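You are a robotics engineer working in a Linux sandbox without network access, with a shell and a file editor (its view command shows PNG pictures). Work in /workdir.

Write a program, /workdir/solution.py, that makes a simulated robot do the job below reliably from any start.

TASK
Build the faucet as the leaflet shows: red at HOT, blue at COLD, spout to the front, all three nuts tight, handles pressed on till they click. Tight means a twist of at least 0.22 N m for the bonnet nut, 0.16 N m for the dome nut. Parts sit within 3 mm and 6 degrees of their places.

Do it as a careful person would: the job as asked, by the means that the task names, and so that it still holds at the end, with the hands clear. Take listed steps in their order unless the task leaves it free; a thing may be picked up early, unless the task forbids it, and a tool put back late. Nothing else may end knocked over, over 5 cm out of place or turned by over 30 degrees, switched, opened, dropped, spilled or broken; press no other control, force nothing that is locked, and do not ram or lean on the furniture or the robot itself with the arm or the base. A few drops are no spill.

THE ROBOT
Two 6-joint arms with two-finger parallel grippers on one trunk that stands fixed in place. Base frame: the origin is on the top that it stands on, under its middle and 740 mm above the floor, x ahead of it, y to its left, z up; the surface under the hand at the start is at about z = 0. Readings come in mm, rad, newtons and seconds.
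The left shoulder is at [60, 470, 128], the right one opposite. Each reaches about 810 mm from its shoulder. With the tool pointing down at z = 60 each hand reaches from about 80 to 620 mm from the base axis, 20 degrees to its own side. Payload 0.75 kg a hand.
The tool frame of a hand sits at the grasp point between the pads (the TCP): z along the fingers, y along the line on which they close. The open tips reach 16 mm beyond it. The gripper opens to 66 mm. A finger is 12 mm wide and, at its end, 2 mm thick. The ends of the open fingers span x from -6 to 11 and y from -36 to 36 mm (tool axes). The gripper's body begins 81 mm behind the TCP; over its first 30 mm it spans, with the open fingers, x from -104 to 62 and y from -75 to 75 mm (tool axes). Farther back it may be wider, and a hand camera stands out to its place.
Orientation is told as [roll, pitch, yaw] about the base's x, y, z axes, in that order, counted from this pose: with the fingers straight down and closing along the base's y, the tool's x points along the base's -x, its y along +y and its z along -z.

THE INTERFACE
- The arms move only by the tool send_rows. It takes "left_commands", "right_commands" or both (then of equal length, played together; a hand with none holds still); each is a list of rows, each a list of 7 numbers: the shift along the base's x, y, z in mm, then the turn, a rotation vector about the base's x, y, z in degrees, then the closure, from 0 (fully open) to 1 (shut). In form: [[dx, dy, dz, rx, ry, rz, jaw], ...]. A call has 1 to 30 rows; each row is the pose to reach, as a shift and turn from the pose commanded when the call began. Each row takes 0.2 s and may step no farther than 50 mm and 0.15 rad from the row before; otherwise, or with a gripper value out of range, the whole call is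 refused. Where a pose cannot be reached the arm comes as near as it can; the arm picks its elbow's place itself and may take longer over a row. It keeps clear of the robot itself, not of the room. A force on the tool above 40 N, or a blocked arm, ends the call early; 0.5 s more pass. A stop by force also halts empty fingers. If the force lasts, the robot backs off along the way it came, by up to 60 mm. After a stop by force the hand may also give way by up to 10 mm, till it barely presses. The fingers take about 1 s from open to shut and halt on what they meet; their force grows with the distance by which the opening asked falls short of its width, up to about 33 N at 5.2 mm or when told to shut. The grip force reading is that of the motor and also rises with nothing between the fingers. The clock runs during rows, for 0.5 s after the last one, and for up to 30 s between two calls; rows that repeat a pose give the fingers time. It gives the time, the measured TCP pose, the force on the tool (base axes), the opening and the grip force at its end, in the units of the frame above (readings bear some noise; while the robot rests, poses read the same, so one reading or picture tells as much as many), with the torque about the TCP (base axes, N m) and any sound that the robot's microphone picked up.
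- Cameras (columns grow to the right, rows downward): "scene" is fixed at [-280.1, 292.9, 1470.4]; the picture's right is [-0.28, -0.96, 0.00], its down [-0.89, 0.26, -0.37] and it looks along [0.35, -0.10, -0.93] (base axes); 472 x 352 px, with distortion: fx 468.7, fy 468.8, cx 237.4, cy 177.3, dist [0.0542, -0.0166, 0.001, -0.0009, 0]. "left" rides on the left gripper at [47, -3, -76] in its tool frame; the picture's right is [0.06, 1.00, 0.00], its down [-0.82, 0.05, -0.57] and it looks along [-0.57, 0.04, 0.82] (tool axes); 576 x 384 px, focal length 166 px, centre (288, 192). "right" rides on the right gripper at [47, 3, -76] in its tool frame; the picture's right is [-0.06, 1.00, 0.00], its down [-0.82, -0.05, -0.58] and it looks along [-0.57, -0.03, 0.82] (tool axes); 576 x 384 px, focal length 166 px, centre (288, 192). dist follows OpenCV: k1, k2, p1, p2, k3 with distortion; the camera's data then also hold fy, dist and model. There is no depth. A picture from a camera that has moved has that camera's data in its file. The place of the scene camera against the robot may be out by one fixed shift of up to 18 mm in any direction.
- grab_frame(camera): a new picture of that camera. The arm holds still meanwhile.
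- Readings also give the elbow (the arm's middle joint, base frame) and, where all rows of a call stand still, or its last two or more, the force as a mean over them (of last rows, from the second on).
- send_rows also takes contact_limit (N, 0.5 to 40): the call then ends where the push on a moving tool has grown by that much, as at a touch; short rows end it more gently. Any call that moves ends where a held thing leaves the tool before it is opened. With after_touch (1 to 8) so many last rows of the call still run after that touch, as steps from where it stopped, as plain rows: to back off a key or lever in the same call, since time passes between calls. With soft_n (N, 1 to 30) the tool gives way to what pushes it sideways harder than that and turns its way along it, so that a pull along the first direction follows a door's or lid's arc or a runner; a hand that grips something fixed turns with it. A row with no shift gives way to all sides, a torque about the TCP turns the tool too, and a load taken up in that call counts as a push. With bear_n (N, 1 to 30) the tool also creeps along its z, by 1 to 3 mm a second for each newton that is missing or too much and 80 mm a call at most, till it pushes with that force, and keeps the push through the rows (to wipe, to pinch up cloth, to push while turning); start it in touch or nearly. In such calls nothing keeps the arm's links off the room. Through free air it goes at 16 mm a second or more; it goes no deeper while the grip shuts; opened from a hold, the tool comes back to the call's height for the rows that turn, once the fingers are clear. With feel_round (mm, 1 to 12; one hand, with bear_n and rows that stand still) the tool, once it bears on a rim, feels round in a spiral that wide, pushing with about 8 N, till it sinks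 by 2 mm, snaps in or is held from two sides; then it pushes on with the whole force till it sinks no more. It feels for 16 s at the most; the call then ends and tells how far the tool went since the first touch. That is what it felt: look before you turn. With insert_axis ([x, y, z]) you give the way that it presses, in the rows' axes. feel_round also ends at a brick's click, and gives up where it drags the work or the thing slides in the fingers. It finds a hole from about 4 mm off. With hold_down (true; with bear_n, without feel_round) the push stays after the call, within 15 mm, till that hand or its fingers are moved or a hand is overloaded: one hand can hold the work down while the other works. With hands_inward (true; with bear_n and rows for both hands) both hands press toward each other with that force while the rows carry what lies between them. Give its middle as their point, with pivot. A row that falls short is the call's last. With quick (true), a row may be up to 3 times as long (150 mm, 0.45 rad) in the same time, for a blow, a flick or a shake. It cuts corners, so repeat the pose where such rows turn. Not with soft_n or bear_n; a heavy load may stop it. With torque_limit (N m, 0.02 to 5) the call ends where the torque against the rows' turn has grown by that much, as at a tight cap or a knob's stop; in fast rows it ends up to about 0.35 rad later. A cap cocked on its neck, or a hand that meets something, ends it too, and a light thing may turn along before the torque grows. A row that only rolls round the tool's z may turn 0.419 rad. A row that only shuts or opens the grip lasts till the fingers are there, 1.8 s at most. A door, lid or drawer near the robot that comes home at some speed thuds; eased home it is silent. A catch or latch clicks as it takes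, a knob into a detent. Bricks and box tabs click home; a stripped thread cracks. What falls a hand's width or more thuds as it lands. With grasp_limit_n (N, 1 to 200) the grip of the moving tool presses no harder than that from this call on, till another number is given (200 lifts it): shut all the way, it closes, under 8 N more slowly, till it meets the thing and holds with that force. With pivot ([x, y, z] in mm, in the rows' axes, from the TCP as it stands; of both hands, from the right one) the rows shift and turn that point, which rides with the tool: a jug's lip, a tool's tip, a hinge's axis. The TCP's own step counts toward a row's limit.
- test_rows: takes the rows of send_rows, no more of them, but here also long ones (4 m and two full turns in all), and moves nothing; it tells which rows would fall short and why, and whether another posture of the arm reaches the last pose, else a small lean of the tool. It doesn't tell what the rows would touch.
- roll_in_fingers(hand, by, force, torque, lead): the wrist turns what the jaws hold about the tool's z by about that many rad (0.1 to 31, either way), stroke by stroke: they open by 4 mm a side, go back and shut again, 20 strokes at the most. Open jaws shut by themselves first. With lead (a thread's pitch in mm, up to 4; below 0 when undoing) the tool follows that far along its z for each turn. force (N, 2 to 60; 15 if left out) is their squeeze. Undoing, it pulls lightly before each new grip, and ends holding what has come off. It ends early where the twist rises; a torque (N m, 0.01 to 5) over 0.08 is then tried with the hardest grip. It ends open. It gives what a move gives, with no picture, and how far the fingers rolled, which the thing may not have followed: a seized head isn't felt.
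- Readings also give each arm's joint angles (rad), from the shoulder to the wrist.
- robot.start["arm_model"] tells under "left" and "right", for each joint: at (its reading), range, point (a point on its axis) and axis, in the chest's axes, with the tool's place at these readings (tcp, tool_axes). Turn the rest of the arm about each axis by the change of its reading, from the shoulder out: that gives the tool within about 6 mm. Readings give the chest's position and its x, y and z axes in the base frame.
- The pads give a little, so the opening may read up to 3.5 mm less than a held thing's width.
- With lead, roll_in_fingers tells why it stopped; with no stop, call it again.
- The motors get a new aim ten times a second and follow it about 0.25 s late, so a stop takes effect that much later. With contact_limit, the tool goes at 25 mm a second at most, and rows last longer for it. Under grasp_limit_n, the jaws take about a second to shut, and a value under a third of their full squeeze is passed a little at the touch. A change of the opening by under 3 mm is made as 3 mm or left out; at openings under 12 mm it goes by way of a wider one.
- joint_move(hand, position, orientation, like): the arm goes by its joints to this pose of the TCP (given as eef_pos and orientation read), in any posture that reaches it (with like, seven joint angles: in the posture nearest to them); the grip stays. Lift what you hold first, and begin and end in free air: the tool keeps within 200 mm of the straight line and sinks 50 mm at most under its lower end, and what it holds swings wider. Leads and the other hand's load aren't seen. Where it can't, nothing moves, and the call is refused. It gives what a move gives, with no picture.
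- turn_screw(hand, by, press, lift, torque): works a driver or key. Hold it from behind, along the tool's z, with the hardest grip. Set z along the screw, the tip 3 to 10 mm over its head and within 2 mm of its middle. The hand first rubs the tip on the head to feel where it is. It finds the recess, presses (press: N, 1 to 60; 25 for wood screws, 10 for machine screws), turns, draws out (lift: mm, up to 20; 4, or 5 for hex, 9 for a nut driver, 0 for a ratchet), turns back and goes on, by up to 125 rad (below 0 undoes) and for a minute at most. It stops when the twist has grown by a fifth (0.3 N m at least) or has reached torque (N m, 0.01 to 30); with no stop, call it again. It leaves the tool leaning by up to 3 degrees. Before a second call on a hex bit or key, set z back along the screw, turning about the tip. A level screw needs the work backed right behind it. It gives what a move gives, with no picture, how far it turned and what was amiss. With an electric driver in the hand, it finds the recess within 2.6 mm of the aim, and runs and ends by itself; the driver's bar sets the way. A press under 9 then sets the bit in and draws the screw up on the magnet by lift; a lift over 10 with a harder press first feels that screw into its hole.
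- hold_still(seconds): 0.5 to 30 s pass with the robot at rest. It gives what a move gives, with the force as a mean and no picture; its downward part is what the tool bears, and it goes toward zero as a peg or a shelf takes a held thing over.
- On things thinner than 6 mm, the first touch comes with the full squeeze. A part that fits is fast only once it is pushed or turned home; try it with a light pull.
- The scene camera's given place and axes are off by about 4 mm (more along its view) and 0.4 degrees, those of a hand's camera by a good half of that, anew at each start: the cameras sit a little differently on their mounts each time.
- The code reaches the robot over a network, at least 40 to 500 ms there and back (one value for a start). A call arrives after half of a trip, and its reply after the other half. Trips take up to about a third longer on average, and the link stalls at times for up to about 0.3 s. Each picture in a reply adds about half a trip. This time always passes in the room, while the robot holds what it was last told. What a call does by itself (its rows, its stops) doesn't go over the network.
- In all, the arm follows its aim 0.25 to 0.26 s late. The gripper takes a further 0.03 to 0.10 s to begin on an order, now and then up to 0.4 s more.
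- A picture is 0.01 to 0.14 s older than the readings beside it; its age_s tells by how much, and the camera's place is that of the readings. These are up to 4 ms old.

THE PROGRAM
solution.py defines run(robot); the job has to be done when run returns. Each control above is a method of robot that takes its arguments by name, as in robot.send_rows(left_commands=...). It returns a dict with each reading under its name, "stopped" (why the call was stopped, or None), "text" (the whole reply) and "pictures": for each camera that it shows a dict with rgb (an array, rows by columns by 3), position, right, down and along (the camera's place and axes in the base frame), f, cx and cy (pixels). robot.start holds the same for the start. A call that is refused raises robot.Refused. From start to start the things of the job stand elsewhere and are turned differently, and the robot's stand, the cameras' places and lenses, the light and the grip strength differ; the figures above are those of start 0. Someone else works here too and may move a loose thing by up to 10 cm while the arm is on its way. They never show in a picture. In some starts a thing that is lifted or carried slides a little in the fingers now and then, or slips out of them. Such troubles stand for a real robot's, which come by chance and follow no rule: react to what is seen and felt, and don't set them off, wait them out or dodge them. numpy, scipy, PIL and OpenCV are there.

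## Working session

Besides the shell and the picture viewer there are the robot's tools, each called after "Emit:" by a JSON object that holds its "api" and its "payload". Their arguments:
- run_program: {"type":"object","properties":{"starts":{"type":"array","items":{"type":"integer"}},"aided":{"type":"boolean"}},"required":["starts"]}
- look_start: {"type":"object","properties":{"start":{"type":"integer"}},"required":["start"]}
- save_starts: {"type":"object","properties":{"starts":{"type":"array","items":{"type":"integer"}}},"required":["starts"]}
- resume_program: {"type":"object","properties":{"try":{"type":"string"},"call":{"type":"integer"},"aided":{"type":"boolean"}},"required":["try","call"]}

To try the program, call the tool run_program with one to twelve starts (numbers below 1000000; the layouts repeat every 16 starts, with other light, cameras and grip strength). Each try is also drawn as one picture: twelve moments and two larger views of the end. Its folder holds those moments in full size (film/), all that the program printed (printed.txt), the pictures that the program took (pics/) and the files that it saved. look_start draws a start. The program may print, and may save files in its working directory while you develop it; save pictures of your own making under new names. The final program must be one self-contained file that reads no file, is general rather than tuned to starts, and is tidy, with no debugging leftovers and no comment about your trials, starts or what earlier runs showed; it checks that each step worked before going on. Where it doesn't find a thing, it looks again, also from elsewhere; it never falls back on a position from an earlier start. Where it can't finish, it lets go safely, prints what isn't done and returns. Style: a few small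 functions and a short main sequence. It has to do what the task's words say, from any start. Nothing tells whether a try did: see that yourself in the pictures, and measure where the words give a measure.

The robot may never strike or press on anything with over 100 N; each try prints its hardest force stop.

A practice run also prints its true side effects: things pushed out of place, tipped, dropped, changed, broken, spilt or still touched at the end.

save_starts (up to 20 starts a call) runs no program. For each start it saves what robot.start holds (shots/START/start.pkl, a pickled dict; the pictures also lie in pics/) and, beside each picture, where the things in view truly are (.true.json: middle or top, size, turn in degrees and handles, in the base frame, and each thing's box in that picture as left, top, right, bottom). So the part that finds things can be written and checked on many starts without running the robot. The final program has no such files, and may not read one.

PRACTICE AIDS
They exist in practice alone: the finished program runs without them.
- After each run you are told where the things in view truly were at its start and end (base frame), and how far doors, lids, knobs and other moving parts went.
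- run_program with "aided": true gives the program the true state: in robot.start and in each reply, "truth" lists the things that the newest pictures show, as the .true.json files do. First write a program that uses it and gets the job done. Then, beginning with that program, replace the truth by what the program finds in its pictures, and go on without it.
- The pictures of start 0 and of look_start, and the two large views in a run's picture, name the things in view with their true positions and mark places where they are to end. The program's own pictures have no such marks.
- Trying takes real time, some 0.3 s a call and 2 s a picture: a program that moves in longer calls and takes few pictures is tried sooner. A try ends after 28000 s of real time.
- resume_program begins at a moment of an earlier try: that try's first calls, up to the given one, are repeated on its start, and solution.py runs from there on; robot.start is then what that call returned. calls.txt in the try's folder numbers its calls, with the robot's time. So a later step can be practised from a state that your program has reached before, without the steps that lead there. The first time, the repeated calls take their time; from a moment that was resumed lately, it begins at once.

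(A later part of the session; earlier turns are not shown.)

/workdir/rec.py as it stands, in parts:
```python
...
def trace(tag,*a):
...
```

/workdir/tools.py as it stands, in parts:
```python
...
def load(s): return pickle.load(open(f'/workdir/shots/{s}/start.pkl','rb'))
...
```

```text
truly, at the start (base frame, mm): faucet base middle [219.0, 152.0, 63.0], turned 175.0 degrees; hot cartridge middle [419.0, 295.0, 24.0], turned -171.0 degrees; bell cover middle [283.0, -84.0, 14.0], turned -75.0 degrees; cold cartridge middle [499.0, 59.0, 24.0], turned -115.0 degrees; bell cover middle [582.0, -118.0, 14.0], turned -102.0 degrees; bearing ring middle [266.0, 423.0, 22.0], turned -86.0 degrees; swivel spout middle [360.0, 504.0, 57.0], turned -86.0 degrees; bonnet nut middle [194.0, -73.0, 8.0], turned 103.0 degrees; hot handle middle [300.0, -187.0, 13.0], turned -93.0 degrees; bonnet nut middle [128.0, -70.0, 8.0], turned -82.0 degrees; cold handle middle [385.0, -64.0, 13.0], turned -30.0 degrees; dome nut middle [465.0, -107.0, 11.0], turned -92.0 degrees; small-parts cup middle [389.0, -380.0, 50.0], turned -92.0 degrees; mesh lid middle [409.0, -473.0, 13.0], turned -87.0 degrees; slotted lid middle [409.0, -563.0, 13.0], turned -88.0 degrees; cutlery cup middle [249.0, -380.0, 50.0], turned -88.0 degrees
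truly, at the end (base frame, mm): 
  2.2] Tz 0.09 q6 1.27 gap 41.9
#460 lower: [110.9 173.2  84.7] miss [-0.1  0.3 -0.1] F [-0.4 -0.9  3.4] Tz 0.13 q6 1.25 gap 41.9
#461 base: base [220.1 159.6   0.4] tilt 0 yaw 174.4 score 0.74/0.82 true-seen [ -3.1   1.4 -19.9] foot 0 tilt 0 yaw 174
#461 held: bell cover [119.7 170.2  63.5] tilt 0 yaw 39.1 score 0.77/0.86 hand [-5.5  0.1 22.5] true-seen [-3.6  0.8 -1.5] foot 61 tilt 3 yaw -34
#461 offset: [0.7 0.8 3.1]
#466 base: base [219.3 160.5   0.5] tilt 0 yaw 174.4 score 0.71/0.83 true-seen [ -2.3   0.5 -20. ] foot 0 tilt 0 yaw 174
#466 inspect: bell cover [117.8 170.6  60.8] tilt 0 yaw 84.4 score 0.80/0.99 true-seen [-1.8  0.3 -0.8] foot 60 tilt 0 yaw -35

#466 move: bearing ring left cost 4.5 at [269.2 422.2  34. ] to [219.3 160.5  66.5] tilts 0 0 cpu 94
#469 loose: bearing ring [269.1 422.   20.6] tilt 0 yaw 0.0 score 0.90/0.95 true-seen [-3.1  1.  -0.6] foot 20 tilt 0 yaw -86
#471 loose: bearing ring [269.2 422.1  20.8] tilt 0 yaw 0.0 score 0.89/0.93 true-seen [-3.2  0.9 -0.8] foot 20 tilt 0 yaw -86
#477 shut: [268.2 422.6  33.8] miss [-1.   0.4 -1. ] F [-3.   0.6  8. ] Tz -0.01 q6 -2.05 gap 37.3
#479 held: bearing ring [272.6 421.4  74.2] tilt 1 yaw 0.0 score 0.78/0.79 hand [ 0.2  0.1 15. ] true-seen [-2.5  0.6  0.8] foot 75 tilt 1 yaw -86
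#480  !! heard: thud stopped in row 16 (left hand): the held thing left the tool; the commanded pose is now the measured one
Mishap with the bearing ring: stopped in row 16 (left hand): the held thing left the tool; the commanded pose is now the measured one

#487 move: bearing ring left cost 6.3 at [287.9 306.7  18. ] to [219.3 160.5  66.5] tilts 0 0 cpu 96
#490 loose: bearing ring [288.3 306.9   0.9] tilt 0 yaw 0.0 score 0.92/0.96 true-seen [-2.2  1.1 -0.9] foot 0 tilt 180 yaw -108
#492 loose: bearing ring [288.4 306.9   0.8] tilt 0 yaw 0.0 score 0.92/0.96 true-seen [-2.4  1.1 -0.8] foot 0 tilt 180 yaw -108
#499 shut: [291.  305.6  20.6] miss [ 2.6 -1.4  1.8] F [ 0.6  0.2 -3.3] Tz 0.01 q6 -2.19 gap 0.0
Mishap with the bearing ring: the fingers do not hold it
Mishap with the bearing ring: no hand can bring the bearing ring to its place
Mishap with the bearing ring: no hand can bring the bearing ring to its place
Mishap with the bearing ring: no hand can bring the bearing ring to its place
Mishap with the bearing ring: no hand can bring the bearing ring to its place
Mishap with the bearing ring: no hand can bring the bearing ring to its place
Not done: the bearing ring could not be fitted
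peak MB 285 cpu 150

start 44: the program ran to its end; ended at 1615 s after 709 calls; force stops 0; side effects: none; picture: runs/019_start44/film.png
truly, at the start (base frame, mm): faucet base middle [355.0, 169.0, 63.0], turned -91.0 degrees; hot cartridge middle [263.0, 300.0, 24.0], turned 140.0 degrees; bell cover middle [479.0, 3.0, 14.0], turned -60.0 degrees; cold cartridge middle [205.0, 190.0, 24.0], turned 106.0 degrees; bell cover middle [184.0, 61.0, 14.0], turned -105.0 degrees; bearing ring middle [234.0, 408.0, 22.0], turned -97.0 degrees; swivel spout middle [341.0, 470.0, 57.0], turned -97.0 degrees; bonnet nut middle [174.0, -103.0, 8.0], turned 0.0 degrees; hot handle middle [375.0, -192.0, 13.0], turned -74.0 degrees; bonnet nut middle [295.0, -152.0, 8.0], turned -116.0 degrees; cold handle middle [318.0, -56.0, 13.0], turned 138.0 degrees; dome nut middle [525.0, -111.0, 11.0], turned -91.0 degrees; small-parts cup middle [389.0, -380.0, 50.0], turned -92.0 degrees; mesh lid middle [409.0, -473.0, 13.0], turned -87.0 degrees; slotted lid middle [409.0, -563.0, 13.0], turned -88.0 degrees; cutlery cup middle [249.0, -380.0, 50.0], turned -88.0 degrees
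truly, at the end (base frame, mm): faucet base middle [351.0, 170.0, 63.0], turned -92.0 degrees; bell cover middle [348.0, 69.0, 74.0], turned 43.0 degrees; bell cover middle [355.0, 272.0, 74.0], turned -2.0 degrees; bearing ring middle [352.0, 170.0, 68.0], turned -86.0 degrees; swivel spout middle [259.0, 172.0, 113.0], turned -91.0 degrees; hot handle middle [354.0, 271.0, 105.0], turned -91.0 degrees; cold handle middle [348.0, 68.0, 105.0], turned -2.0 degrees; dome nut middle [351.0, 170.0, 125.0], turned 35.0 degrees; small-parts cup middle [389.0, -380.0, 50.0], turned -92.0 degrees; cutlery cup middle [249.0, -380.0, 50.0], turned -88.0 degrees; faucet parts board middle [328.0, 432.0, 25.0], turned -97.0 degrees; mesh lid middle [409.0, -473.0, 13.0], turned -87.0 degrees; cutlery cup middle [389.0, -282.0, 50.0], turned -93.0 degrees; cutlery cup middle [249.0, -282.0, 50.0], turned -89.0 degrees; slotted lid middle [409.0, -563.0, 13.0], turned -88.0 degrees; carrier frame middle [259.0, -600.0, 18.0], turned -90.0 degrees
 -1.56 gap 26.0
#681 lower: [351.7  72.1 125.1] miss [-0.2 -0.2  1. ] F [-1.3  2.   0.4] Tz 0.02 q6 -1.56 gap 26.0
#682 lower: [351.6  72.3 122.8] miss [-0.3 -0.   1.7] F [ 0.6 -2.1  2.1] Tz -0.08 q6 -1.55 gap 26.0
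#683 lower: [351.5  72.3 118.7] miss [-0.4 -0.   1.6] F [ 0.6 -2.7  1.6] Tz 0.00 q6 -1.55 gap 26.0
#684 lower: [351.4  72.3 116. ] miss [-0.5 -0.   2.9] F [-0.2 -0.7  4.6] Tz -0.07 q6 -1.55 gap 26.0
#685 base: base [352.2 171.4  -0.6] tilt 0 yaw -91.6 score 0.84/0.72 true-seen [ -1.2  -1.4 -18.9] foot 0 tilt 0 yaw -92
#685 held: cold handle [348.9  69.4  94.4] tilt 0 yaw -1.7 score 0.86/0.95 hand [-2.   0.1 22. ] true-seen [-0.9 -0.5 -0.4] foot 92 tilt 2 yaw -2
#685 offset: [-0.5 -0.4  3. ]
#690 base: base [352.8 171.6  -0.1] tilt 0 yaw -91.9 score 0.75/0.79 true-seen [ -1.8  -1.6 -19.4] foot 0 tilt 0 yaw -92
#690 inspect: cold handle [349.1  69.5  92.3] tilt 0 yaw 178.9 score 0.80/0.95 true-seen [-1.1 -0.4  0.7] foot 93 tilt 0 yaw -2
#694 press: [351.1  72.7 139.6] miss [-0.5  1.4  1.3] F [ 0.7 -1.   1.5] Tz 0.01 q6 -1.46 gap 6.2
#695 press: [350.3  71.4 136.5] miss [-1.3  0.1  1.2] F [ 0.5 -0.3  3.2] Tz -0.01 q6 -1.47 gap 6.2
#696 press: [351.1  71.9 133.7] miss [-0.5  0.6  1.4] F [ 1.5 -1.2  7. ] Tz 0.01 q6 -1.46 gap 6.2
#697 press: [351.6  71.4 133.6] miss [0.  0.1 4.3] F [-1.1  1.4  8.2] Tz -0.04 q6 -1.46 gap 6.5
#698 press: [351.5  71.5 133.6] miss [-0.1  0.2  7.3] F [ 2.3 -4.4 14.8] Tz -0.04 q6 -1.46 gap 6.5
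#699 press: [351.7  71.2 133.5] miss [ 0.1 -0.1 10.2] F [ 1.   0.  16.6] Tz -0.04 q6 -1.46 gap 7.1
#700 press: [351.6  71.1 133.5] miss [ 0.  -0.2 13.2] F [ 0.3 -0.7 18.5] Tz -0.01 q6 -1.46 gap 7.1
#701 press: [351.6  71.  133.5] miss [ 0.  -0.3 16.2] F [-1.1  0.8 21.3] Tz -0.03 q6 -1.46 gap 7.1
#702 press: [351.8  71.  133.4] miss [ 0.2 -0.3 19.1] F [-1.2  1.3 23.9] Tz -0.03 q6 -1.46 gap 7.4
#703  !! heard: snap
#703 press: [351.2  71.1 132.6] miss [-0.4 -0.2 21.3] F [-5.2  7.6 24.1] Tz -0.03 q6 -1.47 gap 7.4
#706 base: base [353.3 171.4   0.1] tilt 0 yaw -92.0 score 0.75/0.78 true-seen [ -2.3  -1.4 -19.6] foot 0 tilt 0 yaw -92
#706 inspect: cold handle [349.7  69.6  90.8] tilt 0 yaw 178.7 score 0.80/0.94 true-seen [-1.7 -1.5  1.2] foot 92 tilt 0 yaw -2
#708 base: base [353.1 171.9   0.4] tilt 0 yaw -91.6 score 0.72/0.83 true-seen [ -2.1  -1.9 -19.9] foot 0 tilt 0 yaw -92
#708 inspect: spout [353.4 172.2  70.5] tilt 1 yaw 178.9 score 0.55/0.77 true-seen [-3.1 -1.9 -0.8] foot 63 tilt 2 yaw -91
The faucet is built.
peak MB 274 cpu 109
```

```bash
cd /workdir; sort -k4 -n /tmp/mon.txt | tail -2; for s in 32 34 36 38 39 41 46 47 33 40 42 44; do echo "== $s"; grep -a "Mishap\|Not done\|  !! \(heard\|stopped\)\|!! stops.*stopped" runs/019_start$s/printed.txt | grep -av "torque grew" | sed 's/(the readings are.*//; s/; the commanded pose.*//; s/stops so far: [0-9]*, the hardest at [0-9]* N//' | cut -c1-150 | uniq -c | head -12; done
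```

```text
08:03:00 Mem: 3984 2907 798 13 498 1076 12.61 10.98 11.17 15/188 3218 oom_kill 1
08:02:30 Mem: 3984 2937 762 13 504 1047 12.66 10.82 11.13 14/188 3211 oom_kill 1
== 32
      7 Mishap with the hot cartridge: the fingers do not hold it
      1 Not done: the hot cartridge could not be fitted
      1 #157  !!  stopped in row 7 (left hand): the force on the tool passed its limit at 40 N 
== 34
      1 Mishap with the spout: the fingers do not hold it
      1 #434  !!  stopped in row 4 (left hand): the force on the tool passed its limit at 41 N 
      1 #657  !! heard: snap 
      1 #711  !! heard: snap 
== 36
      1 Mishap with the bell cover: it is no longer where it was
      1 #666  !! heard: snap
      1 #718  !! heard: snap
== 38
      1 Mishap with the bell cover: it is not on its place
      1 Not done: the bell cover is nowhere to be seen
== 39
      1 Mishap with the bonnet nut: it is no longer where it was
      1 Mishap with the bell cover: it is not on its place
      1 Not done: the bell cover is nowhere to be seen
== 41
      1 #776  !! heard: snap
      1 #794  !!  stopped in row 2 (left hand): the force on the tool passed its limit at 44 N 
      1 #813  !!  stopped in row 2 (left hand): the force on the tool passed its limit at 45 N 
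      1 #832  !!  stopped in row 3 (left hand): the force on the tool passed its limit at 42 N 
      1 Mishap with the hot handle: it does not go home
      1 #850  !!  stopped in row 2 (left hand): the force on the tool passed its limit at 44 N 
      1 #868  !!  stopped in row 4 (left hand): the force on the tool passed its limit at 43 N 
      1 #886  !!  stopped in row 4 (left hand): the force on the tool passed its limit at 41 N 
      1 #902  !!  stopped in row 3 (left hand): the force on the tool passed its limit at 42 N 
      1 Mishap with the hot handle: it does not go home
      1 #918  !!  stopped in row 4 (left hand): the force on the tool passed its limit at 42 N 
      1 #938  !!  stopped in row 3 (left hand): the force on the tool passed its limit at 42 N 
== 46
      1 Mishap with the cold cartridge: the fingers do not hold it
      7 Mishap with the bonnet nut: it is no longer where it was
      1 Not done: the bonnet nut could not be fitted
== 47
      1 Mishap with the hot cartridge: it is not on its place
      1 Mishap with the hot cartridge: the fingers do not hold it
      3 Mishap with the hot cartridge: it is not on its place
      1 Mishap with the bonnet nut: it is not on its place
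      1 Not done: the bonnet nut is nowhere to be seen
== 33
      1 #324  !! stopped in row 6 (left hand): the held thing left the tool
      1 Mishap with the bell cover: stopped in row 6 (left hand): the held thing left the tool
      1 #692  !! heard: snap
      1 #747  !! heard: snap
== 40
      1 Mishap with the bonnet nut: it is not on its place
      1 Not done: the bonnet nut is nowhere to be seen
== 42
      2 Mishap with the hot cartridge: it is not on its place
      1 #357  !! stopped in row 5 (left hand): the held thing left the tool
      1 Mishap with the bell cover: stopped in row 5 (left hand): the held thing left the tool
      1 #480  !! heard: thud stopped in row 16 (left hand): the held thing left the tool
      1 Mishap with the bearing ring: stopped in row 16 (left hand): the held thing left the tool
      1 Mishap with the bearing ring: the fingers do not hold it
      5 Mishap with the bearing ring: no hand can bring the bearing ring to its place
      1 Not done: the bearing ring could not be fitted
== 44
      1 #653  !! heard: snap
      1 #703  !! heard: snap
```

```bash
cd /workdir && cat src/e_plan.py src/c2_models.py
```

```text
# ---------------------------------------------------------------- planning

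TIP = 17.0
# Cross-sections of a finger: tool z, back and front x, inner and outer distance from its pad.
FINGER_LEVELS = np.array([(-70, -22, 24, 5, 42), (-45, -28, 28, 4, 24), (-20, -19, 18, 1, 19), (0, -8, 14, 0, 9), (TIP, -3, 8, 0, 2)])
HAND_BOXES = [((-20, 20), (-75, 75), (-98, -75)), ((30, 62), (-9, 9), (-90, -72)), ((-120, -35), (-22, 22), (-135, -95))]


@lru_cache(64)
def hand_points(gap):
    """Points on the hand, in its tool frame, each with the room that it needs."""
    rows = []
    for z in (TIP, 12, 6, 0, -8, -16, -25, -35, -45, -57, -70):
        back, front, inner, outer = (np.interp(z, FINGER_LEVELS[:, 0], column) for column in FINGER_LEVELS[:, 1:].T)
        rows += [(x, sign * (gap / 2 + out), z, 1 + (TIP - z) / 15)
                 for x in (back, (back + front) / 2, front) for out in (inner, outer) for sign in (-1, 1)]
    for xs, ys, zs in HAND_BOXES:
        xs, ys = (np.linspace(low, high, int((high - low) / 20) + 2) for low, high in (xs, ys))
        rows += [(x, y, z, 8) for x in xs for y in ys for z in zs]
    return np.array(rows + [(0, 0, z, 48) for z in (-135, -170, -HAND_LENGTH)])


def posture(side, pose):
    """The joint angles for a tool pose, or None where the arm cannot take it."""
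    q = inverse(side, pose)
    return q if within_limits(q) and q[2] > STRETCHED else None


def room_around(world, side, postures, gap, held=None):
    """For each posture, the room that is left at each point of the arm and of what it holds."""
    hand = hand_points(round(gap))
    if held:
        skin = apply(held.pose, held.shape.points[::len(held.shape.points) // 80])
        hand = np.vstack([hand, np.column_stack([skin, np.ones(len(skin))])])
    tools = np.array([forward(side, q) for q in postures])
    elbows = SHOULDERS[side] + np.array([turn_z(q[0]) @ turn_y(q[1]) @ UPPER_ARM for q in postures])[:, None]
    wrists = (tools[:, :3, 3] - HAND_LENGTH * tools[:, :3, 2])[:, None]
    points = np.concatenate([hand[:, :3] @ np.swapaxes(tools[:, :3, :3], 1, 2) + tools[:, None, :3, 3],
                             elbows + np.linspace(0, 0.85, 6)[:, None] * (wrists - elbows),
                             elbows + np.array([[0.15], [0.3], [0.45]]) * (SHOULDERS[side] - elbows)], axis=1)
    return np.minimum(world.depth(points), points[..., 2]) - np.r_[hand[:, 3], np.full(9, 45)]


def tilt(axis):
    """The angle between a direction and the upright."""
    return np.arccos(np.clip(axis[2], -1, 1))


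def awkwardness(world, side, routes, gap):
    """For each list of tool poses, how tight, far out and slanted it is; infinite where it cannot be done."""
    costs = np.full(len(routes), np.inf)
    postures = [[posture(side, pose) for pose in route] for route in routes]
    able = [k for k, route in enumerate(postures) if all(q is not None for q in route)]
    if able:
        postures = np.array([postures[k] for k in able])
        room = room_around(world, side, postures.reshape(-1, 6), gap).reshape(len(able), -1)
        stretch = np.maximum(1 - postures[..., 2].min(1), 0) ** 2
        slant = np.array([tilt(-routes[k][0][:3, 2]) for k in able])
        costs[able] = np.sqrt(np.exp(-np.maximum(room, 0) / 3).sum(1)) + 8 * stretch + 4 * slant + 3 * slant ** 2
        costs[able] += np.where(room.min(1) > 0, 0, np.inf)
    return costs


def easiest(world, routes, gap, drawbacks=0):
    """The arm and the route, of those given, that need the least effort."""
    options = [(cost + 0.12 * np.abs(inverse(arm.side, route[0]) - arm.planned).sum(), arm, route) for arm in world.arms
               for cost, route in zip(awkwardness(world, arm.side, routes, gap) + drawbacks, routes)]
    cost, arm, route = min(options, key=lambda option: option[0])
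    if cost == np.inf:
        raise Trouble("no hand can get there")
    return arm, route


def upright_tools(at):
    return [frame(at, turn_z(yaw) @ DOWN) for yaw in np.radians(range(0, 360, 15))]


def backed(pose, by):
    """The tool pose drawn back along its fingers."""
    return pose @ frame(-by * UP)


@dataclass
class Kind:
    """How a kind of part is recognised, gripped and put on."""
    least_score: float  # what its edges and paints must reach in a picture
    pinch: tuple        # the point of it that goes between the pads
    width: float        # its width there
    held_gap: float     # what the opening reads with it held
    clear: float        # its foot's height on the base: free of all that stands up,
    entry: float        # where the close fit begins,
    caught: float       # where it can no longer fall off,
    home: float         # and in its place
    top: tuple          # the height of its top and the opening with which the fingertips press there
    turns: int = 24     # in how many turns about its axis it is right
    torque: float = 0.0


KINDS = {
    "cartridge": Kind(0.17, (0, 0, 27), 16, 14.4, 75, 75, 67, 60, (49, 0)),
    "bonnet nut": Kind(0.5, (0, 0, 9), 34, 32.4, 109, 85, 74, 66, (16, 22), torque=0.32),
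    "bell cover": Kind(0.5, (0, 0, 13), 46, 43, 109, 74, 65, 60, (28, 25)),
    "bearing ring": Kind(0.55, (0, 0, 2), 39, 37.3, 126, 115, 80, 66, (4, 29)),
    "spout": Kind(0.4, (72, 0, 34), 16, 14.2, 126, 115, 101, 70, (43, 28), 1),
    "dome nut": Kind(0.5, (0, 0, 8.5), 39, 37.3, 126, 126, 124, 113.5, (22, 0), torque=0.26),
    "handle": Kind(0.42, (0, 0, 11), 32, 27, 109, 109, 100, 92, (26, 5), 4),
}


def kind_of(name):
    return KINDS[name.removeprefix("hot ").removeprefix("cold ")]


def grasps(part):
    """Tool poses in the part's frame, in groups that differ only by the part's symmetry, each with its drawback."""
    kind = kind_of(part.name)
    if part.name == "spout":
        for roll, pitch, flip, reach in itertools.product(range(-120, 121, 15), (-25, 0, 25), (0, np.pi), (TIP, 9)):
            axes = turn(np.radians(roll) * PIPE) @ turn_y(np.radians(pitch)) @ turn_z(flip) @ DOWN
            yield [frame(kind.pinch, axes) @ frame((reach - TIP) * UP)], (TIP - reach) / 10
        return
    first = heading(part.pose[2, :2]) if abs(part.axis[2]) < 0.9 else 0
    spins = np.arange(kind.turns) * 2 * np.pi / kind.turns + (np.pi / 4 if kind.turns == 4 else first)
    for pitch, lower in itertools.product(range(-165, 181, 15), (0, 19) if "cartridge" in part.name else (0,)):
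        tilted = frame(kind.pinch - lower * UP, turn_y(np.radians(pitch)) @ DOWN) @ frame((5 - TIP) * UP)
        yield [frame(axes=turn_z(spin)) @ tilted for spin in spins], lower / 10


@dataclass
class Grip:
    arm: Arm
    tool: np.ndarray
    opening: float
    cost: float


def off_the_floor(world, tool, opening):
    """The tool pose, raised a little where its fingertips would come too near the table or the board."""
    tips = apply(tool, hand_points(round(opening))[:24, :3])
    floor = BOARD_TOP * (world.board.distance(tips * [1, 1, 0] + 6 * UP) < 2)
    return shifted(tool, np.clip(3.5 - (tips[:, 2] - floor).min(), 0, 4) * UP)


def grips(world, part, lift=45.0):
    """The best grip on a part for each arm and each group of grasps that has one."""
    kind, found = kind_of(part.name), {}
    tools = [(number, part.pose @ grasp, drawback) for number, (group, drawback) in enumerate(grasps(part)) for grasp in group]
    tools = [(number, tool, drawback) for number, tool, drawback in tools
             if tool[2, 2] < -0.3 and (abs(tool[2, 1]) < 0.3 or part.name == "spout")]
    for arm, margin in itertools.product(world.arms, (24, 16, 10)):
        opening = min(kind.width + margin, OPEN)
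        untried = [(number, off_the_floor(world, tool, opening), drawback) for number, tool, drawback in tools
                   if (arm.side, number) not in found and posture(arm.side, tool) is not None]
        routes = [[tool, backed(tool, 20), backed(tool, 50), shifted(tool, lift * UP)] for _, tool, _ in untried]
        for (number, tool, drawback), cost in zip(untried, awkwardness(world, arm.side, routes, opening)):
            grip, key = Grip(arm, tool, opening, cost + drawback + 20 / margin), (arm.side, number)
            if grip.cost < (found[key].cost if key in found else np.inf):
                found[key] = grip
    return found


@dataclass
class Move:
    """One carrying of a part: the grip at its start, the part at its end and the grip there."""
    take: Grip
    goal: Thing
    put: Grip

    @property
    def cost(self):
        return self.take.cost + self.put.cost


def best_move(taking, goal, putting):
    moves = [Move(taking[key], goal, putting[key]) for key in taking if key in putting]
    return min(moves, key=lambda move: move.cost, default=None)


def free_places(world, part):
    """The part as it could be set down on open stretches of the table, in its present attitude."""
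    spots = plane_grid([140, -120, 5], [0, 20, 0], [20, 0, 0], 27, 18).reshape(-1, 3)
    merit = np.minimum(world.depth(spots), 65) - 0.05 * np.linalg.norm(spots - [250, 0, 0], axis=1)
    for _ in range(8):
        spot = spots[merit.argmax()]
        merit[np.linalg.norm(spots - spot, axis=1) < 70] = -np.inf
        for yaw in range(0, 360, 360 if part.axis[2] > 0.99 and part.name != "spout" else 45):
            axes = turn_z(np.radians(yaw)) @ part.pose[:3, :3]
            at = (spot - axes @ kind_of(part.name).pinch) * [1, 1, 0] - (part.shape.points @ axes[2]).min() * UP
            if world.depth(apply(frame(at, axes), part.shape.points[::9])).min() > 12:
                yield part.moved(frame(at, axes))


def plan_move(world, part, goal):
    """The next move that brings a part to its goal on the base: straight there, or by way of a better place."""
    kind, rest = kind_of(part.name), world.without(part)
    caught = goal.moved(shifted(goal.pose, (kind.caught - kind.home) * UP))
    taking = grips(world, part)
    putting = {key: grip for key, grip in grips(rest.holding(caught), caught, kind.clear - kind.caught + 12).items()
               if apply(np.linalg.inv(grip.tool), caught.at)[0] < 20}
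    direct = best_move(taking, goal, putting)
    options = [(direct.cost, direct)] if direct else []
    if not direct or direct.cost > 10:
        for place in free_places(rest, part):
            there = grips(rest.holding(place), place)
            first, second = best_move(taking, place, there), best_move(there, goal, putting)
            if first and second:
                options.append((first.cost + second.cost - 3, first))
    if not options:
        raise Trouble(f"no hand can bring the {part.name} to its place")
    return min(options, key=lambda option: option[0])[1]


def above(side, pose, height):
    """The posture at a height over a pose, drawn in as far as the arm needs."""
    pose = shifted(pose, max(height - pose[2, 3], 0) * UP)
    wrist = pose[:3, 3] - HAND_LENGTH * pose[:3, 2] - SHOULDERS[side]
    farthest = np.sqrt(max(597 ** 2 - wrist[2] ** 2, 1))
    return inverse(side, shifted(pose, min(farthest / np.hypot(*wrist[:2]) - 1, 0) * wrist * [1, 1, 0]))


def plan_path(world, arm, pose, held=None):
    """Postures that lead to a pose clear of all things, as low as that allows."""
    start, end, best = arm.planned, inverse(arm.side, pose), (-np.inf, None)
    middle = inverse(arm.side, PARKED[arm.side])
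    for via, height in itertools.product(([], [np.r_[(start[0] + end[0]) / 2, middle[1:5], (start[5] + end[5]) / 2]]),
                                         (0, 110, 150, 190, 240, 300)):
        stops = [start, above(arm.side, arm.goal, height), *via, above(arm.side, pose, height), end]
        if all(np.all((q > JOINT_LOW - 0.1) & (q < JOINT_HIGH + 0.1)) for q in stops[1:]):
            legs = [joint_path(arm.side, a, b) + [b] for a, b in zip(stops, stops[1:]) if np.abs(b - a).max() > 1e-3]
            path = [q for leg in legs for q in leg] or [end]
            checked = [start, *(q for a, b in zip([start] + path, path) for q in ((a + b) / 2, b))]
            room = room_around(world, arm.side, checked, max(arm.gap, OPEN * (1 - arm.closure)), held).min(1)
            places = np.array([forward(arm.side, q)[:3, 3] for q in checked])
            wanted = np.min([room[k] - 1 + 0.2 * np.linalg.norm(places - places[k], axis=1) for k in (0, -1)], axis=0)
            spare = (room - np.minimum(wanted, 18)).min()
            if spare >= 0:
                return path
            if room.min() >= min(0, room[0] - 1, room[-1] - 1):
                best = max(best, (spare, path), key=lambda pair: pair[0])
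    if best[1] is None:
        raise Trouble("the arm's way is blocked")
    return best[1]


# ------------------------------------------------- the things of the job

SEAT_SPACING = 101.6
PIPE = unit(np.array([123.0, 0.0, 55.0]))


def cartridge_shape(paint):
    return Shape(Lathe([(0, 0, paint), (7.5, 0, paint), (8.5, 1, paint), (8.5, 17, BRASS), (11, 17, BRASS), (11, 19, BRASS),
                        (8, 19, paint), (8, 32, paint), (7, 33, paint), (3.8, 33, BRASS), (3.8, 48, BRASS), (3, 49, BRASS),
                        (0, 49, BRASS)]))


def handle_shape(paint):
    hub = Lathe([(4, 0, paint), (10, 0, paint), (11, 8, paint), (11, 25, paint), (10.3, 26, paint), (9.3, 26, GREY), (0, 26, OTHER),
                 (0, 14, OTHER), (4, 14, OTHER)])
    spoke = [(0, 9, paint), (3.6, 9, paint), (3.6, 21, paint), (5, 24, paint), (5, 26.5, paint), (3.5, 29, paint), (0, 30, paint)]
    return Shape(hub, *(Lathe(spoke, frame(20 * UP, turn_z(k * np.pi / 2) @ turn_y(np.pi / 2))) for k in range(4)))


def base_shape():
    seat = [(0, 55, BRASS), (12, 55, BRASS), (12, 64, BRASS), (13.3, 65, BRASS), (13.3, 73.5, BRASS), (12, 75, BRASS),
            (9.5, 75, BRASS), (9.3, 60, BRASS), (0, 60, BRASS)]
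    post = [(0, 55, GREY), (21.5, 55, GREY), (21.5, 66, GREY), (12, 66, BRASS), (12, 113, BRASS), (10.5, 115, BRASS),
            (8, 115, BRASS), (8, 124.5, BRASS), (6.5, 126, BRASS), (0, 126, BRASS)]
    return Shape(Slab((0, 0, 20), (300, 110, 40), WOOD), Slab((0, 0, 50), (262, 58, 20), GREY, 29), Lathe(post),
                 *(Lathe(seat, frame((x, 0, 0))) for x in (-SEAT_SPACING, SEAT_SPACING)),
                 *(rod((x, -42, 39), (x, -42, 40.3), 6.8, paint) for x, paint in ((-124.7, RED), (124.7, BLUE))))


def spout_shape():
    hub = Lathe([(12.3, 0, CHROME), (19.5, 0, CHROME), (19.5, 43, CHROME), (12.3, 43, OTHER)])
    bends = [(15, 0, 21.5), (53, 0, 25.5), (176, 0, 80.5), (186, 0, 79), (190.5, 0, 70), (190.5, 0, 56)]
    return Shape(hub, *(rod(a, b, 8.2, CHROME) for a, b in zip(bends, bends[1:])), rod((190.5, 0, 38), (190.5, 0, 57), 10.8, CHROME))


def fittings_shape():
    """The sockets and pegs on the parts board."""
    socket = [(9, 12, WOOD), (12.5, 12, WOOD), (12.5, 22, WOOD), (9, 22, WOOD)]
    return Shape(*(Lathe(socket, frame((x, -35, 0))) for x in (-9, 67)),
                 rod((100, 38, 12), (100, 38, 40), 11.5, WOOD), rod((-90, 38, 12), (-90, 38, 50), 9, WOOD))


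SHAPES = {
    "base": base_shape(),
    "board": Shape(Slab((0, 0, 6), (280, 150, 12), WOOD)),
    "fittings": fittings_shape(),
    "leaflet": Shape(Slab((148.5, 0, -1), (297, 420, 2), GREY)),
    "hot cartridge": cartridge_shape(RED),
    "cold cartridge": cartridge_shape(BLUE),
    "bonnet nut": Shape(Lathe([(13.5, 0, BRASS), (16.6, 0, BRASS), (16.6, 15, BRASS), (16, 16, BRASS), (8.5, 16, OTHER),
                               (8.5, 13, OTHER), (13.5, 13, OTHER)])),
    "bell cover": Shape(Lathe([(23, 0, CHROME), (25.5, 0, CHROME), (25.5, 2.5, CHROME), (23, 8, CHROME), (21, 20, CHROME),
                               (18.5, 28, CHROME), (8.5, 28, OTHER), (8.5, 23, OTHER), (18, 23, OTHER)])),
    "bearing ring": Shape(Lathe([(12.4, 0, GREY), (19.5, 0, GREY), (19.5, 4, GREY), (12.4, 4, GREY)])),
    "spout": spout_shape(),
    "dome nut": Shape(Lathe([(8, 0, CHROME), (19, 0, CHROME), (19, 13, CHROME), (18, 16, GREY), (13, 19.7, GREY),
                             (0, 22, OTHER), (0, 13, OTHER), (8, 13, OTHER)])),
    "hot handle": handle_shape(RED),
    "cold handle": handle_shape(BLUE),
}
```

```bash
cd /workdir && cat > stat.py <<'E'
import re,glob,sys,collections,numpy as np
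np.set_printoptions(precision=2,suppress=True,linewidth=200)
S=collections.defaultdict(list)
for f in sorted(sum((glob.glob(f'runs/{p}*/trace.txt') or glob.glob(f'runs/{p}*/printed.txt') for p in sys.argv[1:]),[])):
    for l in open(f,errors='ignore'):
        m=re.match(r'#(\d+) (\w+): ([a-z ]+) \[(.*?)\] tilt (\S+) yaw (\S+) score ([\d.]+)/([\d.]+).*?(?:true-seen \[(.*?)\] foot (\S+) tilt (\S+))?( yaw \S+)?$',l.strip())
        if m and m[2] in('loose','inspect','held','base'):
            d=np.array(m[9].split(),float) if m[9] else np.full(3,np.nan)
            S[m[2],m[3].replace('hot ','').replace('cold ','')].append((float(m[7]),float(m[8]),np.hypot(*d[:2]),d[2],f.split('/')[1]+'#'+m[1],float(m[5]),float(m[11] or 'nan')))
for k in sorted(S):
    v=S[k]; a=np.array([x[:4] for x in v])
    print(k,len(v),'edge',np.percentile(a[:,0],[0,10,50]),'paint',np.percentile(a[:,1],[0,10,50]),'dz',np.nanpercentile(a[:,3],[0,50,100]).round(1))
    for x in sorted(v,key=lambda x:x[0])[:3]:
        if x[0]<0.6 and k[0]!='base': print('      ',x[4],x[0],x[1],'off %.1f dz %.1f'%x[2:4],'tilt',x[5:])
E
mv stat.py stats.py; ./py stats.py 019
```

```text
('base', 'base') 585 edge [0.59 0.64 0.72] paint [0.49 0.72 0.82] dz [-21.5 -19.6 -16.4]
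('held', 'bearing ring') 24 edge [0.77 0.8  0.84] paint [0.79 0.82 0.94] dz [-1.5  0.6  3.6]
('held', 'bell cover') 69 edge [0.63 0.68 0.76] paint [0.64 0.85 0.93] dz [-3.8 -0.1  3. ]
('held', 'bonnet nut') 93 edge [0.7  0.75 0.79] paint [0.58 0.86 0.94] dz [-2.1  1.7  5.3]
('held', 'cartridge') 136 edge [0.7  0.74 0.79] paint [0.39 0.58 0.7 ] dz [-1.4  2.3  6.9]
('held', 'dome nut') 30 edge [0.6  0.66 0.71] paint [0.89 0.93 0.97] dz [-1.4  0.5 11.3]
('held', 'handle') 55 edge [0.79 0.8  0.82] paint [0.77 0.84 0.88] dz [-2.2  1.3  7.7]
('held', 'spout') 25 edge [0.7  0.74 0.78] paint [0.99 0.99 1.  ] dz [-2.7  1.1  3. ]
('inspect', 'bearing ring') 5 edge [0.71 0.73 0.81] paint [0.8  0.83 0.91] dz [-1.2  0.2  1. ]
('inspect', 'bell cover') 14 edge [0.6  0.62 0.75] paint [0.49 0.77 0.94] dz [-1.   0.4  3. ]
('inspect', 'bonnet nut') 39 edge [0.5  0.74 0.81] paint [0.43 0.72 0.81] dz [-0.7  1.2  4.1]
       019_start40#276 0.5 0.55 off 6.5 dz 0.8 tilt (0.0, 0.0)
('inspect', 'cartridge') 28 edge [0.44 0.52 0.69] paint [0.13 0.22 0.64] dz [-1.8  0.2  2.8]
       019_start42#66 0.44 0.13 off 1.6 dz -1.0 tilt (0.0, 0.0)
       019_start42#101 0.44 0.14 off 2.0 dz -0.9 tilt (0.0, 0.0)
       019_start47#86 0.51 0.21 off 0.8 dz -0.7 tilt (0.0, 0.0)
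('inspect', 'dome nut') 14 edge [0.63 0.64 0.71] paint [0.87 0.89 0.97] dz [-2.   2.3  9.8]
('inspect', 'handle') 44 edge [0.74 0.76 0.78] paint [0.75 0.86 0.88] dz [-3.  -0.8  1.9]
('inspect', 'spout') 14 edge [0.55 0.6  0.7 ] paint [0.77 0.87 0.96] dz [-7.  -0.8  2.1]
       019_start44#708 0.55 0.77 off 3.6 dz -0.8 tilt (1.0, 2.0)
       019_start33#752 0.59 0.94 off 5.1 dz -2.7 tilt (0.0, 2.0)
('loose', 'bearing ring') 14 edge [0.89 0.9  0.91] paint [0.71 0.86 0.96] dz [-1.3 -0.6 -0.2]
('loose', 'bell cover') 35 edge [0.09 0.68 0.77] paint [0.04 0.75 0.94] dz [-3.  -0.5  1.5]
       019_start36#335 0.09 0.04 off 65.2 dz -0.1 tilt (0.0, 0.0)
('loose', 'bonnet nut') 52 edge [0.15 0.78 0.83] paint [0.   0.48 0.91] dz [-1.1  0.3  3.1]
       019_start39#120 0.15 0.0 off 83.0 dz -0.3 tilt (0.0, 0.0)
('loose', 'cartridge') 80 edge [0.46 0.66 0.76] paint [0.35 0.54 0.64] dz [-4.8 -0.4  1.7]
       019_start46#97 0.46 0.73 off 2.6 dz -4.5 tilt (74.0, 104.0)
       019_start46#99 0.53 0.72 off 4.0 dz -4.8 tilt (77.0, 104.0)
('loose', 'dome nut') 18 edge [0.62 0.64 0.74] paint [0.76 0.79 0.84] dz [0.  0.4 1.3]
('loose', 'handle') 28 edge [0.79 0.79 0.82] paint [0.83 0.86 0.91] dz [-1.5 -0.   1.1]
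('loose', 'spout') 12 edge [0.69 0.72 0.75] paint [0.92 0.94 0.98] dz [-5.1  0.8  2.5]
```

```bash
cd /workdir && f(){ grep -av "stops so far: [0-9]*, the hardest at [0-9]* N$" runs/019_start$1/printed.txt | awk -v a=$2 -v b=$3 '{n=substr($1,2)+0; if(substr($1,1,1)=="#") c=n; if(c>=a&&c<=b) print}' | cut -c1-${4:-170}; }; declare -f f > f.sh; f 32 0 62; echo; f 34 420 480; echo; f 46 40 130
```

```text
#40 survey: base [119.1 200.3   0. ] [('spout', 0.69), ('hot handle', 0.68), ('cold handle', 0.76), ('hot cartridge', 0.46), ('cold cartridge', 0.37), ('bonnet nut', 0.82

#40 move: hot cartridge left cost 3.8 at [200.5 443.8  39.1] to [118.   98.7  60. ] tilts 0 0 cpu 45
#43 loose: hot cartridge [200.2 443.6   0. ] tilt 0 yaw 0.0 score 0.76/0.61 true-seen [-3.2  0.4 -0.5] foot 0 tilt 0 yaw 103
#45 loose: hot cartridge [200.  443.8   0.1] tilt 0 yaw 0.0 score 0.77/0.65 true-seen [-3.   0.2 -0.6] foot 0 tilt 0 yaw 103
#51 shut: [199.  443.4  75.1] miss [-1.  -0.4 36. ] F [ 0.3 -0.6  1.2] Tz -0.01 q6 -0.71 gap 0.0
Mishap with the hot cartridge: the fingers do not hold it

#58 move: hot cartridge left cost 3.8 at [200.3 443.7  39. ] to [118.   98.7  60. ] tilts 0 0 cpu 48
#60 loose: hot cartridge [200.  443.5   0.1] tilt 0 yaw 0.0 score 0.75/0.54 true-seen [-3.   0.5 -0.6] foot 0 tilt 0 yaw 103
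#62 loose: hot cartridge [200.2 443.3   0. ] tilt 0 yaw 0.0 score 0.79/0.54 true-seen [-3.1  0.7 -0.5] foot 0 tilt 0 yaw 103

#423 press: [113.  267.  151.6] miss [-1.  -0.1 -0.3] F [ 0.  -0.5  3. ] Tz -0.02 q6 -2.62 gap 27.8
#424 press: [113.3 266.7 149.8] miss [-0.7 -0.4  0.9] F [-0.2 -1.1  5.4] Tz 0.00 q6 -2.62 gap 27.8
#425 press: [113.3 266.4 146.7] miss [-0.7 -0.6  0.8] F [-0.8  2.2 10.3] Tz -0.06 q6 -2.62 gap 27.8
#426 press: [113.4 266.1 143. ] miss [-0.5 -0.9  0.1] F [-0.9  1.7  8.5] Tz -0.01 q6 -2.62 gap 27.8
#427 press: [113.8 265.8 141.2] miss [-0.2 -1.2  1.3] F [0.3 0.7 7.5] Tz -0.01 q6 -2.62 gap 27.8
#428 press: [113.9 266.  139.5] miss [-0.1 -1.1  2.6] F [-0.6 -0.5  7.9] Tz -0.04 q6 -2.62 gap 27.8
#429 press: [114.1 266.4 134.1] miss [ 0.1 -0.7  0.2] F [0.6 1.1 5.7] Tz -0.03 q6 -2.62 gap 27.8
#430 press: [114.2 266.7 131.6] miss [ 0.2 -0.4  0.7] F [-0.2 -0.2  4.8] Tz -0.03 q6 -2.62 gap 27.8
#431 press: [114.6 266.5 127.7] miss [ 0.6 -0.5 -0.2] F [-0.5  0.2  6.7] Tz 0.00 q6 -2.62 gap 27.4
#432 press: [114.6 266.6 127.4] miss [ 0.6 -0.5  2.5] F [ 2.1  3.4 13.6] Tz -0.01 q6 -2.62 gap 27.4
#433 press: [114.7 266.8 127.1] miss [ 0.7 -0.3  5.2] F [-0.5  6.7 27.3] Tz 0.01 q6 -2.62 gap 27.4
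#434  !! stops so far: 1, the hardest at 41 N stopped in row 4 (left hand): the force on the tool passed its limit at 41 N (the readings are from after the stop); the com
#434 press: [114.6 266.9 127.3] miss [0. 0. 0.] F [-1.   0.7  4.6] Tz -0.01 q6 -2.62 gap 27.4
#437 base: base [113.2 264.8  -3.1] tilt 0 yaw 6.6 score 0.77/0.94 true-seen [ -0.2  -0.8 -16.4] foot 0 tilt 0 yaw 6
#437 inspect: spout [113.2 264.9  68.1] tilt 1 yaw -83.6 score 0.78/0.90 true-seen [ 0.2 -0.9  2.1] foot 63 tilt 2 yaw 6

#437 move: dome nut right cost 10.1 at [544.1 -65.   20.7] to [300.  40.  -0.] tilts 15 15 cpu 95
#441 loose: dome nut [545.4 -64.3   0.1] tilt 0 yaw 0.0 score 0.78/0.95 true-seen [-2.4 -4.7  0. ] foot 0 tilt 0 yaw -81
#443 loose: dome nut [545.5 -64.2  -0.6] tilt 0 yaw 0.0 score 0.82/0.96 true-seen [-2.5 -4.8  0.7] foot 0 tilt 0 yaw -81
#449 shut: [544.6 -65.1  20.9] miss [1.7 0.6 0.8] F [-9.4 -8.2 -0.2] Tz 0.03 q6 -2.94 gap 37.0
#451 held: dome nut [540.8 -66.2  42. ] tilt 8 yaw 0.0 score 0.83/0.96 hand [-4.7 -0.1 18.6] true-seen [-2.2 -3.5 -0.8] foot 40 tilt 1 yaw -81
#455 held: dome nut [299.5  38.8  44. ] tilt 0 yaw 45.2 score 0.86/0.91 hand [-4.5 -0.2 18.4] true-seen [-2.5 -2.7  0.1] foot 41 tilt 8 yaw -35
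#459 set down: [299.2  37.4  20.6] miss [-0.2  0.1  3.9] F [0.  0.  4.2] Tz -0.01 q6 2.87 gap 37.0

#462 move: dome nut left cost 5.1 at [299.9  40.1  20.5] to [113.2 264.8 110.4] tilts 0 0 cpu 97
#465 loose: dome nut [300.1  39.5  -0.1] tilt 0 yaw 0.0 score 0.75/0.76 true-seen [-3.  -2.5  0.2] foot 0 tilt 0 yaw -35
#467 loose: dome nut [300.5  39.7  -0.5] tilt 0 yaw 0.0 score 0.79/0.78 true-seen [-3.5 -2.7  0.6] foot 0 tilt 0 yaw -35
#473 shut: [301.3  39.9  20.6] miss [0.8 0.2 0.6] F [-0.8  0.8  4.5] Tz -0.03 q6 -0.27 gap 37.0
#475 held: dome nut [300.5  39.   43.1] tilt 0 yaw -0.1 score 0.71/0.95 hand [-0.4  0.1 25.7] true-seen [-3.6 -1.   5. ] foot 48 tilt 0 yaw -34
#477 base: base [113.5 263.6  -2.7] tilt 0 yaw 6.5 score 0.69/0.74 true-seen [ -0.5   0.4 -16.8] foot 0 tilt 0 yaw 6
#477 held: dome nut [113.9 264.3 141.7] tilt 1 yaw -8.2 score 0.73/0.97 hand [ 0.3  0.1 24.5] true-seen [0.2 1.5 4.4] foot 145 tilt 1 yaw -42
#477 offset: [ 0.4  0.7 31. ]

#40 survey: base [272.4 178.    0. ] [('spout', 0.62), ('hot handle', 0.66), ('cold handle', 0.72), ('hot cartridge', 0.41), ('cold cartridge', 0.46), ('bonnet nut', 0.74

#40 move: hot cartridge left cost 3.7 at [402.  134.8  38.9] to [284.8  77.1  60. ] tilts 0 0 cpu 50
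#44 loose: hot cartridge [402.3 134.6  -0.2] tilt 0 yaw 0.0 score 0.80/0.61 true-seen [ 0.8  0.4 -0.3] foot 0 tilt 0 yaw 82
#46 loose: hot cartridge [402.6 134.6  -0.6] tilt 0 yaw 0.0 score 0.81/0.65 true-seen [0.4 0.4 0.1] foot 0 tilt 0 yaw 82
#49 shut: [403.2 135.   38.9] miss [0.5 0.4 0.5] F [-1.2  1.3  4.4] Tz 0.02 q6 2.11 gap 14.4
#51 held: hot cartridge [401.3 136.4  44.4] tilt 1 yaw -0.0 score 0.86/0.67 hand [ 0.1  0.1 39.4] true-seen [0.5 0.9 0.1] foot 45 tilt 1 yaw 82
#54 base: base [272.5 177.9  -1.1] tilt 0 yaw 97.1 score 0.74/0.85 true-seen [  1.5   1.1 -18.4] foot 0 tilt 0 yaw 97
#54 held: hot cartridge [284.5  77.3  90.6] tilt 0 yaw -113.1 score 0.80/0.70 hand [-0.1  0.1 40.3] true-seen [0.6 0.8 0.9] foot 92 tilt 0 yaw -47
#54 offset: [-0.6  0.2 31.7]
#57 base: base [272.6 177.9  -1.2] tilt 0 yaw 97.1 score 0.75/0.82 true-seen [  1.4   1.1 -18.3] foot 0 tilt 0 yaw 97
#57 held: hot cartridge [284.8  78.3  74.5] tilt 0 yaw -112.7 score 0.81/0.70 hand [-1.1  0.1 42.4] true-seen [ 0.2 -0.2  3. ] foot 78 tilt 0 yaw -47
#57 offset: [-0.4  1.3 15.8]
#61 base: base [272.4 177.8  -1.1] tilt 0 yaw 97.1 score 0.73/0.85 true-seen [  1.6   1.2 -18.4] foot 0 tilt 0 yaw 97
#61 held: hot cartridge [284.7  76.4  78.3] tilt 0 yaw -113.3 score 0.82/0.73 hand [-0.7  0.1 41.5] true-seen [0.3 0.6 2.2] foot 80 tilt 0 yaw -48
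#61 offset: [-0.3 -0.6 19.4]
#62 lower: [284.7  76.7 115.9] miss [-0.3  0.4  0.5] F [ 4.2 -8.4  0.3] Tz -0.03 q6 -2.49 gap 14.1
#63 lower: [284.8  76.3 114. ] miss [-0.2 -0.   1.6] F [-1.1 -0.1  1.6] Tz 0.03 q6 -2.49 gap 14.1
#64 lower: [284.8  76.7 111.3] miss [-0.2  0.4  1.9] F [-0.4 -0.3  2.6] Tz 0.01 q6 -2.49 gap 14.1
#65 lower: [285.1  76.7 108.7] miss [0.1 0.4 2.3] F [ 0.7 -1.4  2.4] Tz 0.01 q6 -2.49 gap 14.4
#66 lower: [285.   76.8 105.8] miss [-0.   0.6  2.4] F [ 1.3 -0.8  2.4] Tz -0.02 q6 -2.49 gap 14.4
#67 lower: [285.   76.7 102.9] miss [-0.   0.4  2.4] F [ 0.7 -0.2  2.2] Tz -0.02 q6 -2.49 gap 14.4
#68 base: base [272.7 177.8  -0.6] tilt 0 yaw 97.2 score 0.74/0.88 true-seen [  1.3   1.2 -18.9] foot 0 tilt 0 yaw 97
#68 held: hot cartridge [284.9  77.7  61.3] tilt 0 yaw -112.8 score 0.79/0.70 hand [-0.6  0.1 41.4] true-seen [0.1 0.2 2.2] foot 63 tilt 0 yaw -47
#68 offset: [-0.4  0.7  1.9]
#73 base: base [272.5 178.   -1.2] tilt 0 yaw 97.1 score 0.73/0.84 true-seen [  1.5   1.  -18.3] foot 0 tilt 0 yaw 97
#73 inspect: hot cartridge [284.7  76.9  59.6] tilt 1 yaw 7.1 score 0.85/0.72 true-seen [ 0.5  1.5 -0.1] foot 60 tilt 0 yaw -44

#73 move: cold cartridge left cost 7.0 at [487.8 421.2  26.2] to [138.2 165.8   7.4] tilts 17 17 cpu 78
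#76 loose: cold cartridge [464.3 419.    6.9] tilt 72 yaw 3.2 score 0.77/0.82 true-seen [ 3.4 -1.   1.7] foot -4 tilt 70 yaw -82
#78 loose: cold cartridge [464.2 418.7   7.2] tilt 72 yaw 3.1 score 0.80/0.84 true-seen [ 3.6 -0.6  1.3] foot -4 tilt 70 yaw -82
#82 shut: [486.4 420.1  28.2] miss [ 0.3 -0.5  1.3] F [-2.4  0.2  3.2] Tz 0.09 q6 2.83 gap 14.4
#84 held: cold cartridge [461.9 419.4  56.4] tilt 73 yaw 3.3 score 0.79/0.85 hand [-27.8  -0.1  13.5] true-seen [ 3.7 -0.2  2.2] foot 46 tilt 70 yaw -83
#87 held: cold cartridge [136.3 166.6  47.9] tilt 73 yaw -86.2 score 0.83/0.89 hand [-27.5   0.1  13.2] true-seen [0.9 0.8 2.1] foot 37 tilt 71 yaw -173
#91 set down: [140.2 143.8  27.4] miss [0.4 0.5 1.3] F [0.1 2.2 6.3] Tz 0.00 q6 -2.84 gap 14.4

#94 move: cold cartridge left cost 11.6 at [140.6 134.7  25.8] to [260.  278.8  58.8] tilts 28 45 cpu 103
#97 loose: cold cartridge [139.9 159.    7.5] tilt 74 yaw -86.9 score 0.46/0.73 true-seen [ 0.6  2.5 -4.5] foot -9 tilt 104 yaw -179
#99 loose: cold cartridge [139.6 158.    9.4] tilt 77 yaw -86.6 score 0.53/0.72 true-seen [ 0.7  3.9 -4.8] foot -9 tilt 104 yaw -179
#103 shut: [139.7 124.8  23.3] miss [-0.8 -0.5 -2.1] F [ 0.3 -0.3  2.3] Tz 0.03 q6 0.12 gap 0.0
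Mishap with the cold cartridge: the fingers do not hold it

#110 move: cold cartridge left cost 6.7 at [140.8 150.   21.1] to [158.  121.1  15.5] tilts 0 0 cpu 129
#112 loose: cold cartridge [142.4 176.3  15.6] tilt 104 yaw 83.9 score 0.70/0.86 true-seen [0.4 1.4 0.3] foot -9 tilt 104 yaw 172
#114 loose: cold cartridge [142.1 176.7  15.5] tilt 104 yaw 83.8 score 0.72/0.88 true-seen [0.7 1.  0.2] foot -9 tilt 104 yaw 172
#117 shut: [140.8 151.6  20.4] miss [ 0.7  0.8 -0.8] F [0.  0.6 5.6] Tz 0.07 q6 -2.80 gap 16.0
#119 held: cold cartridge [140.9 176.   67.2] tilt 103 yaw 86.0 score 0.81/0.89 hand [-25.5   0.5   6. ] true-seen [ 0.4  1.8 -0.7] foot 44 tilt 101 yaw 174
#121 held: cold cartridge [157.8 119.4  54.5] tilt 105 yaw -47.2 score 0.85/0.86 hand [-26.4   0.3   7.3] true-seen [-0.6  3.3  0.7] foot 31 tilt 103 yaw 40
#124 set down: [139.2 140.3  23. ] miss [-0.5  0.1 -0.8] F [-0.7  1.4  1.6] Tz -0.03 q6 -0.51 gap 14.4

#127 move: cold cartridge left cost 17.2 at [133.6 146.3  21.1] to [260.  278.8  58.8] tilts 45 60 cpu 155
#129 loose: cold cartridge [154.5 119.5  15.3] tilt 105 yaw -48.1 score 0.88/0.69 true-seen [0.9 2.5 0.9] foot -8 tilt 104 yaw 40
```

```bash
cd /workdir && cat > /tmp/t.py <<'E'
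from off import *
D=pickle.load(open('runs/019_start32/log.pkl','rb'))
for i in list(range(40,53))+[154,155,156]:
    n,k,r=D['log'][i]
    if n=='send_rows': print(i+1,len(k['left_commands']),np.array(r['left_eef_pos']),np.degrees(r['left_orientation']),np.round(r['left_joint angles'],2).tolist(),np.array(r['left_contact_force']),[l for l in r['text'].split('\n') if not l.startswith(('left','right','chest','t:'))])
print(D['log'][46][2]['text'])
E
./py /tmp/t.py; sed -n 30,126p src/a_geometry.py | grep -n "JOINT\|STRETCH\|within" ; ls runs/019_start32/film
```

```text
68:JOINT_LOW = np.array([-2.9, -1.7, 0.3, -2.9, 0.2, -2.95])
69:JOINT_HIGH = np.array([2.9, 1.17, 3.02, 2.9, 2.12, 2.95])
70:STRETCHED = 0.5
94:def within_limits(q):
95:    return bool(np.all(q > JOINT_LOW) and np.all(q < JOINT_HIGH))
00_0s.png
01_21s.png
02_40s.png
03_62s.png
04_87s.png
05_125s.png
06_154s.png
07_172s.png
08_209s.png
09_245s.png
10_273s.png
11_317s.pngTraceback (most recent call last):
  File "/tmp/t.py", line 5, in <module>
    if n=='send_rows': print(i+1,len(k['left_commands']),np.array(r['left_eef_pos']),np.degrees(r['left_orientation']),np.round(r['left_joint angles'],2).tolist(),np.array(r['left_contact_force']),[l for l in r['text'].split('\n') if not l.startswith(('left','right','chest','t:'))])
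                                     ~^^^^^^^^^^^^^^^^^
KeyError: 'left_commands'
```

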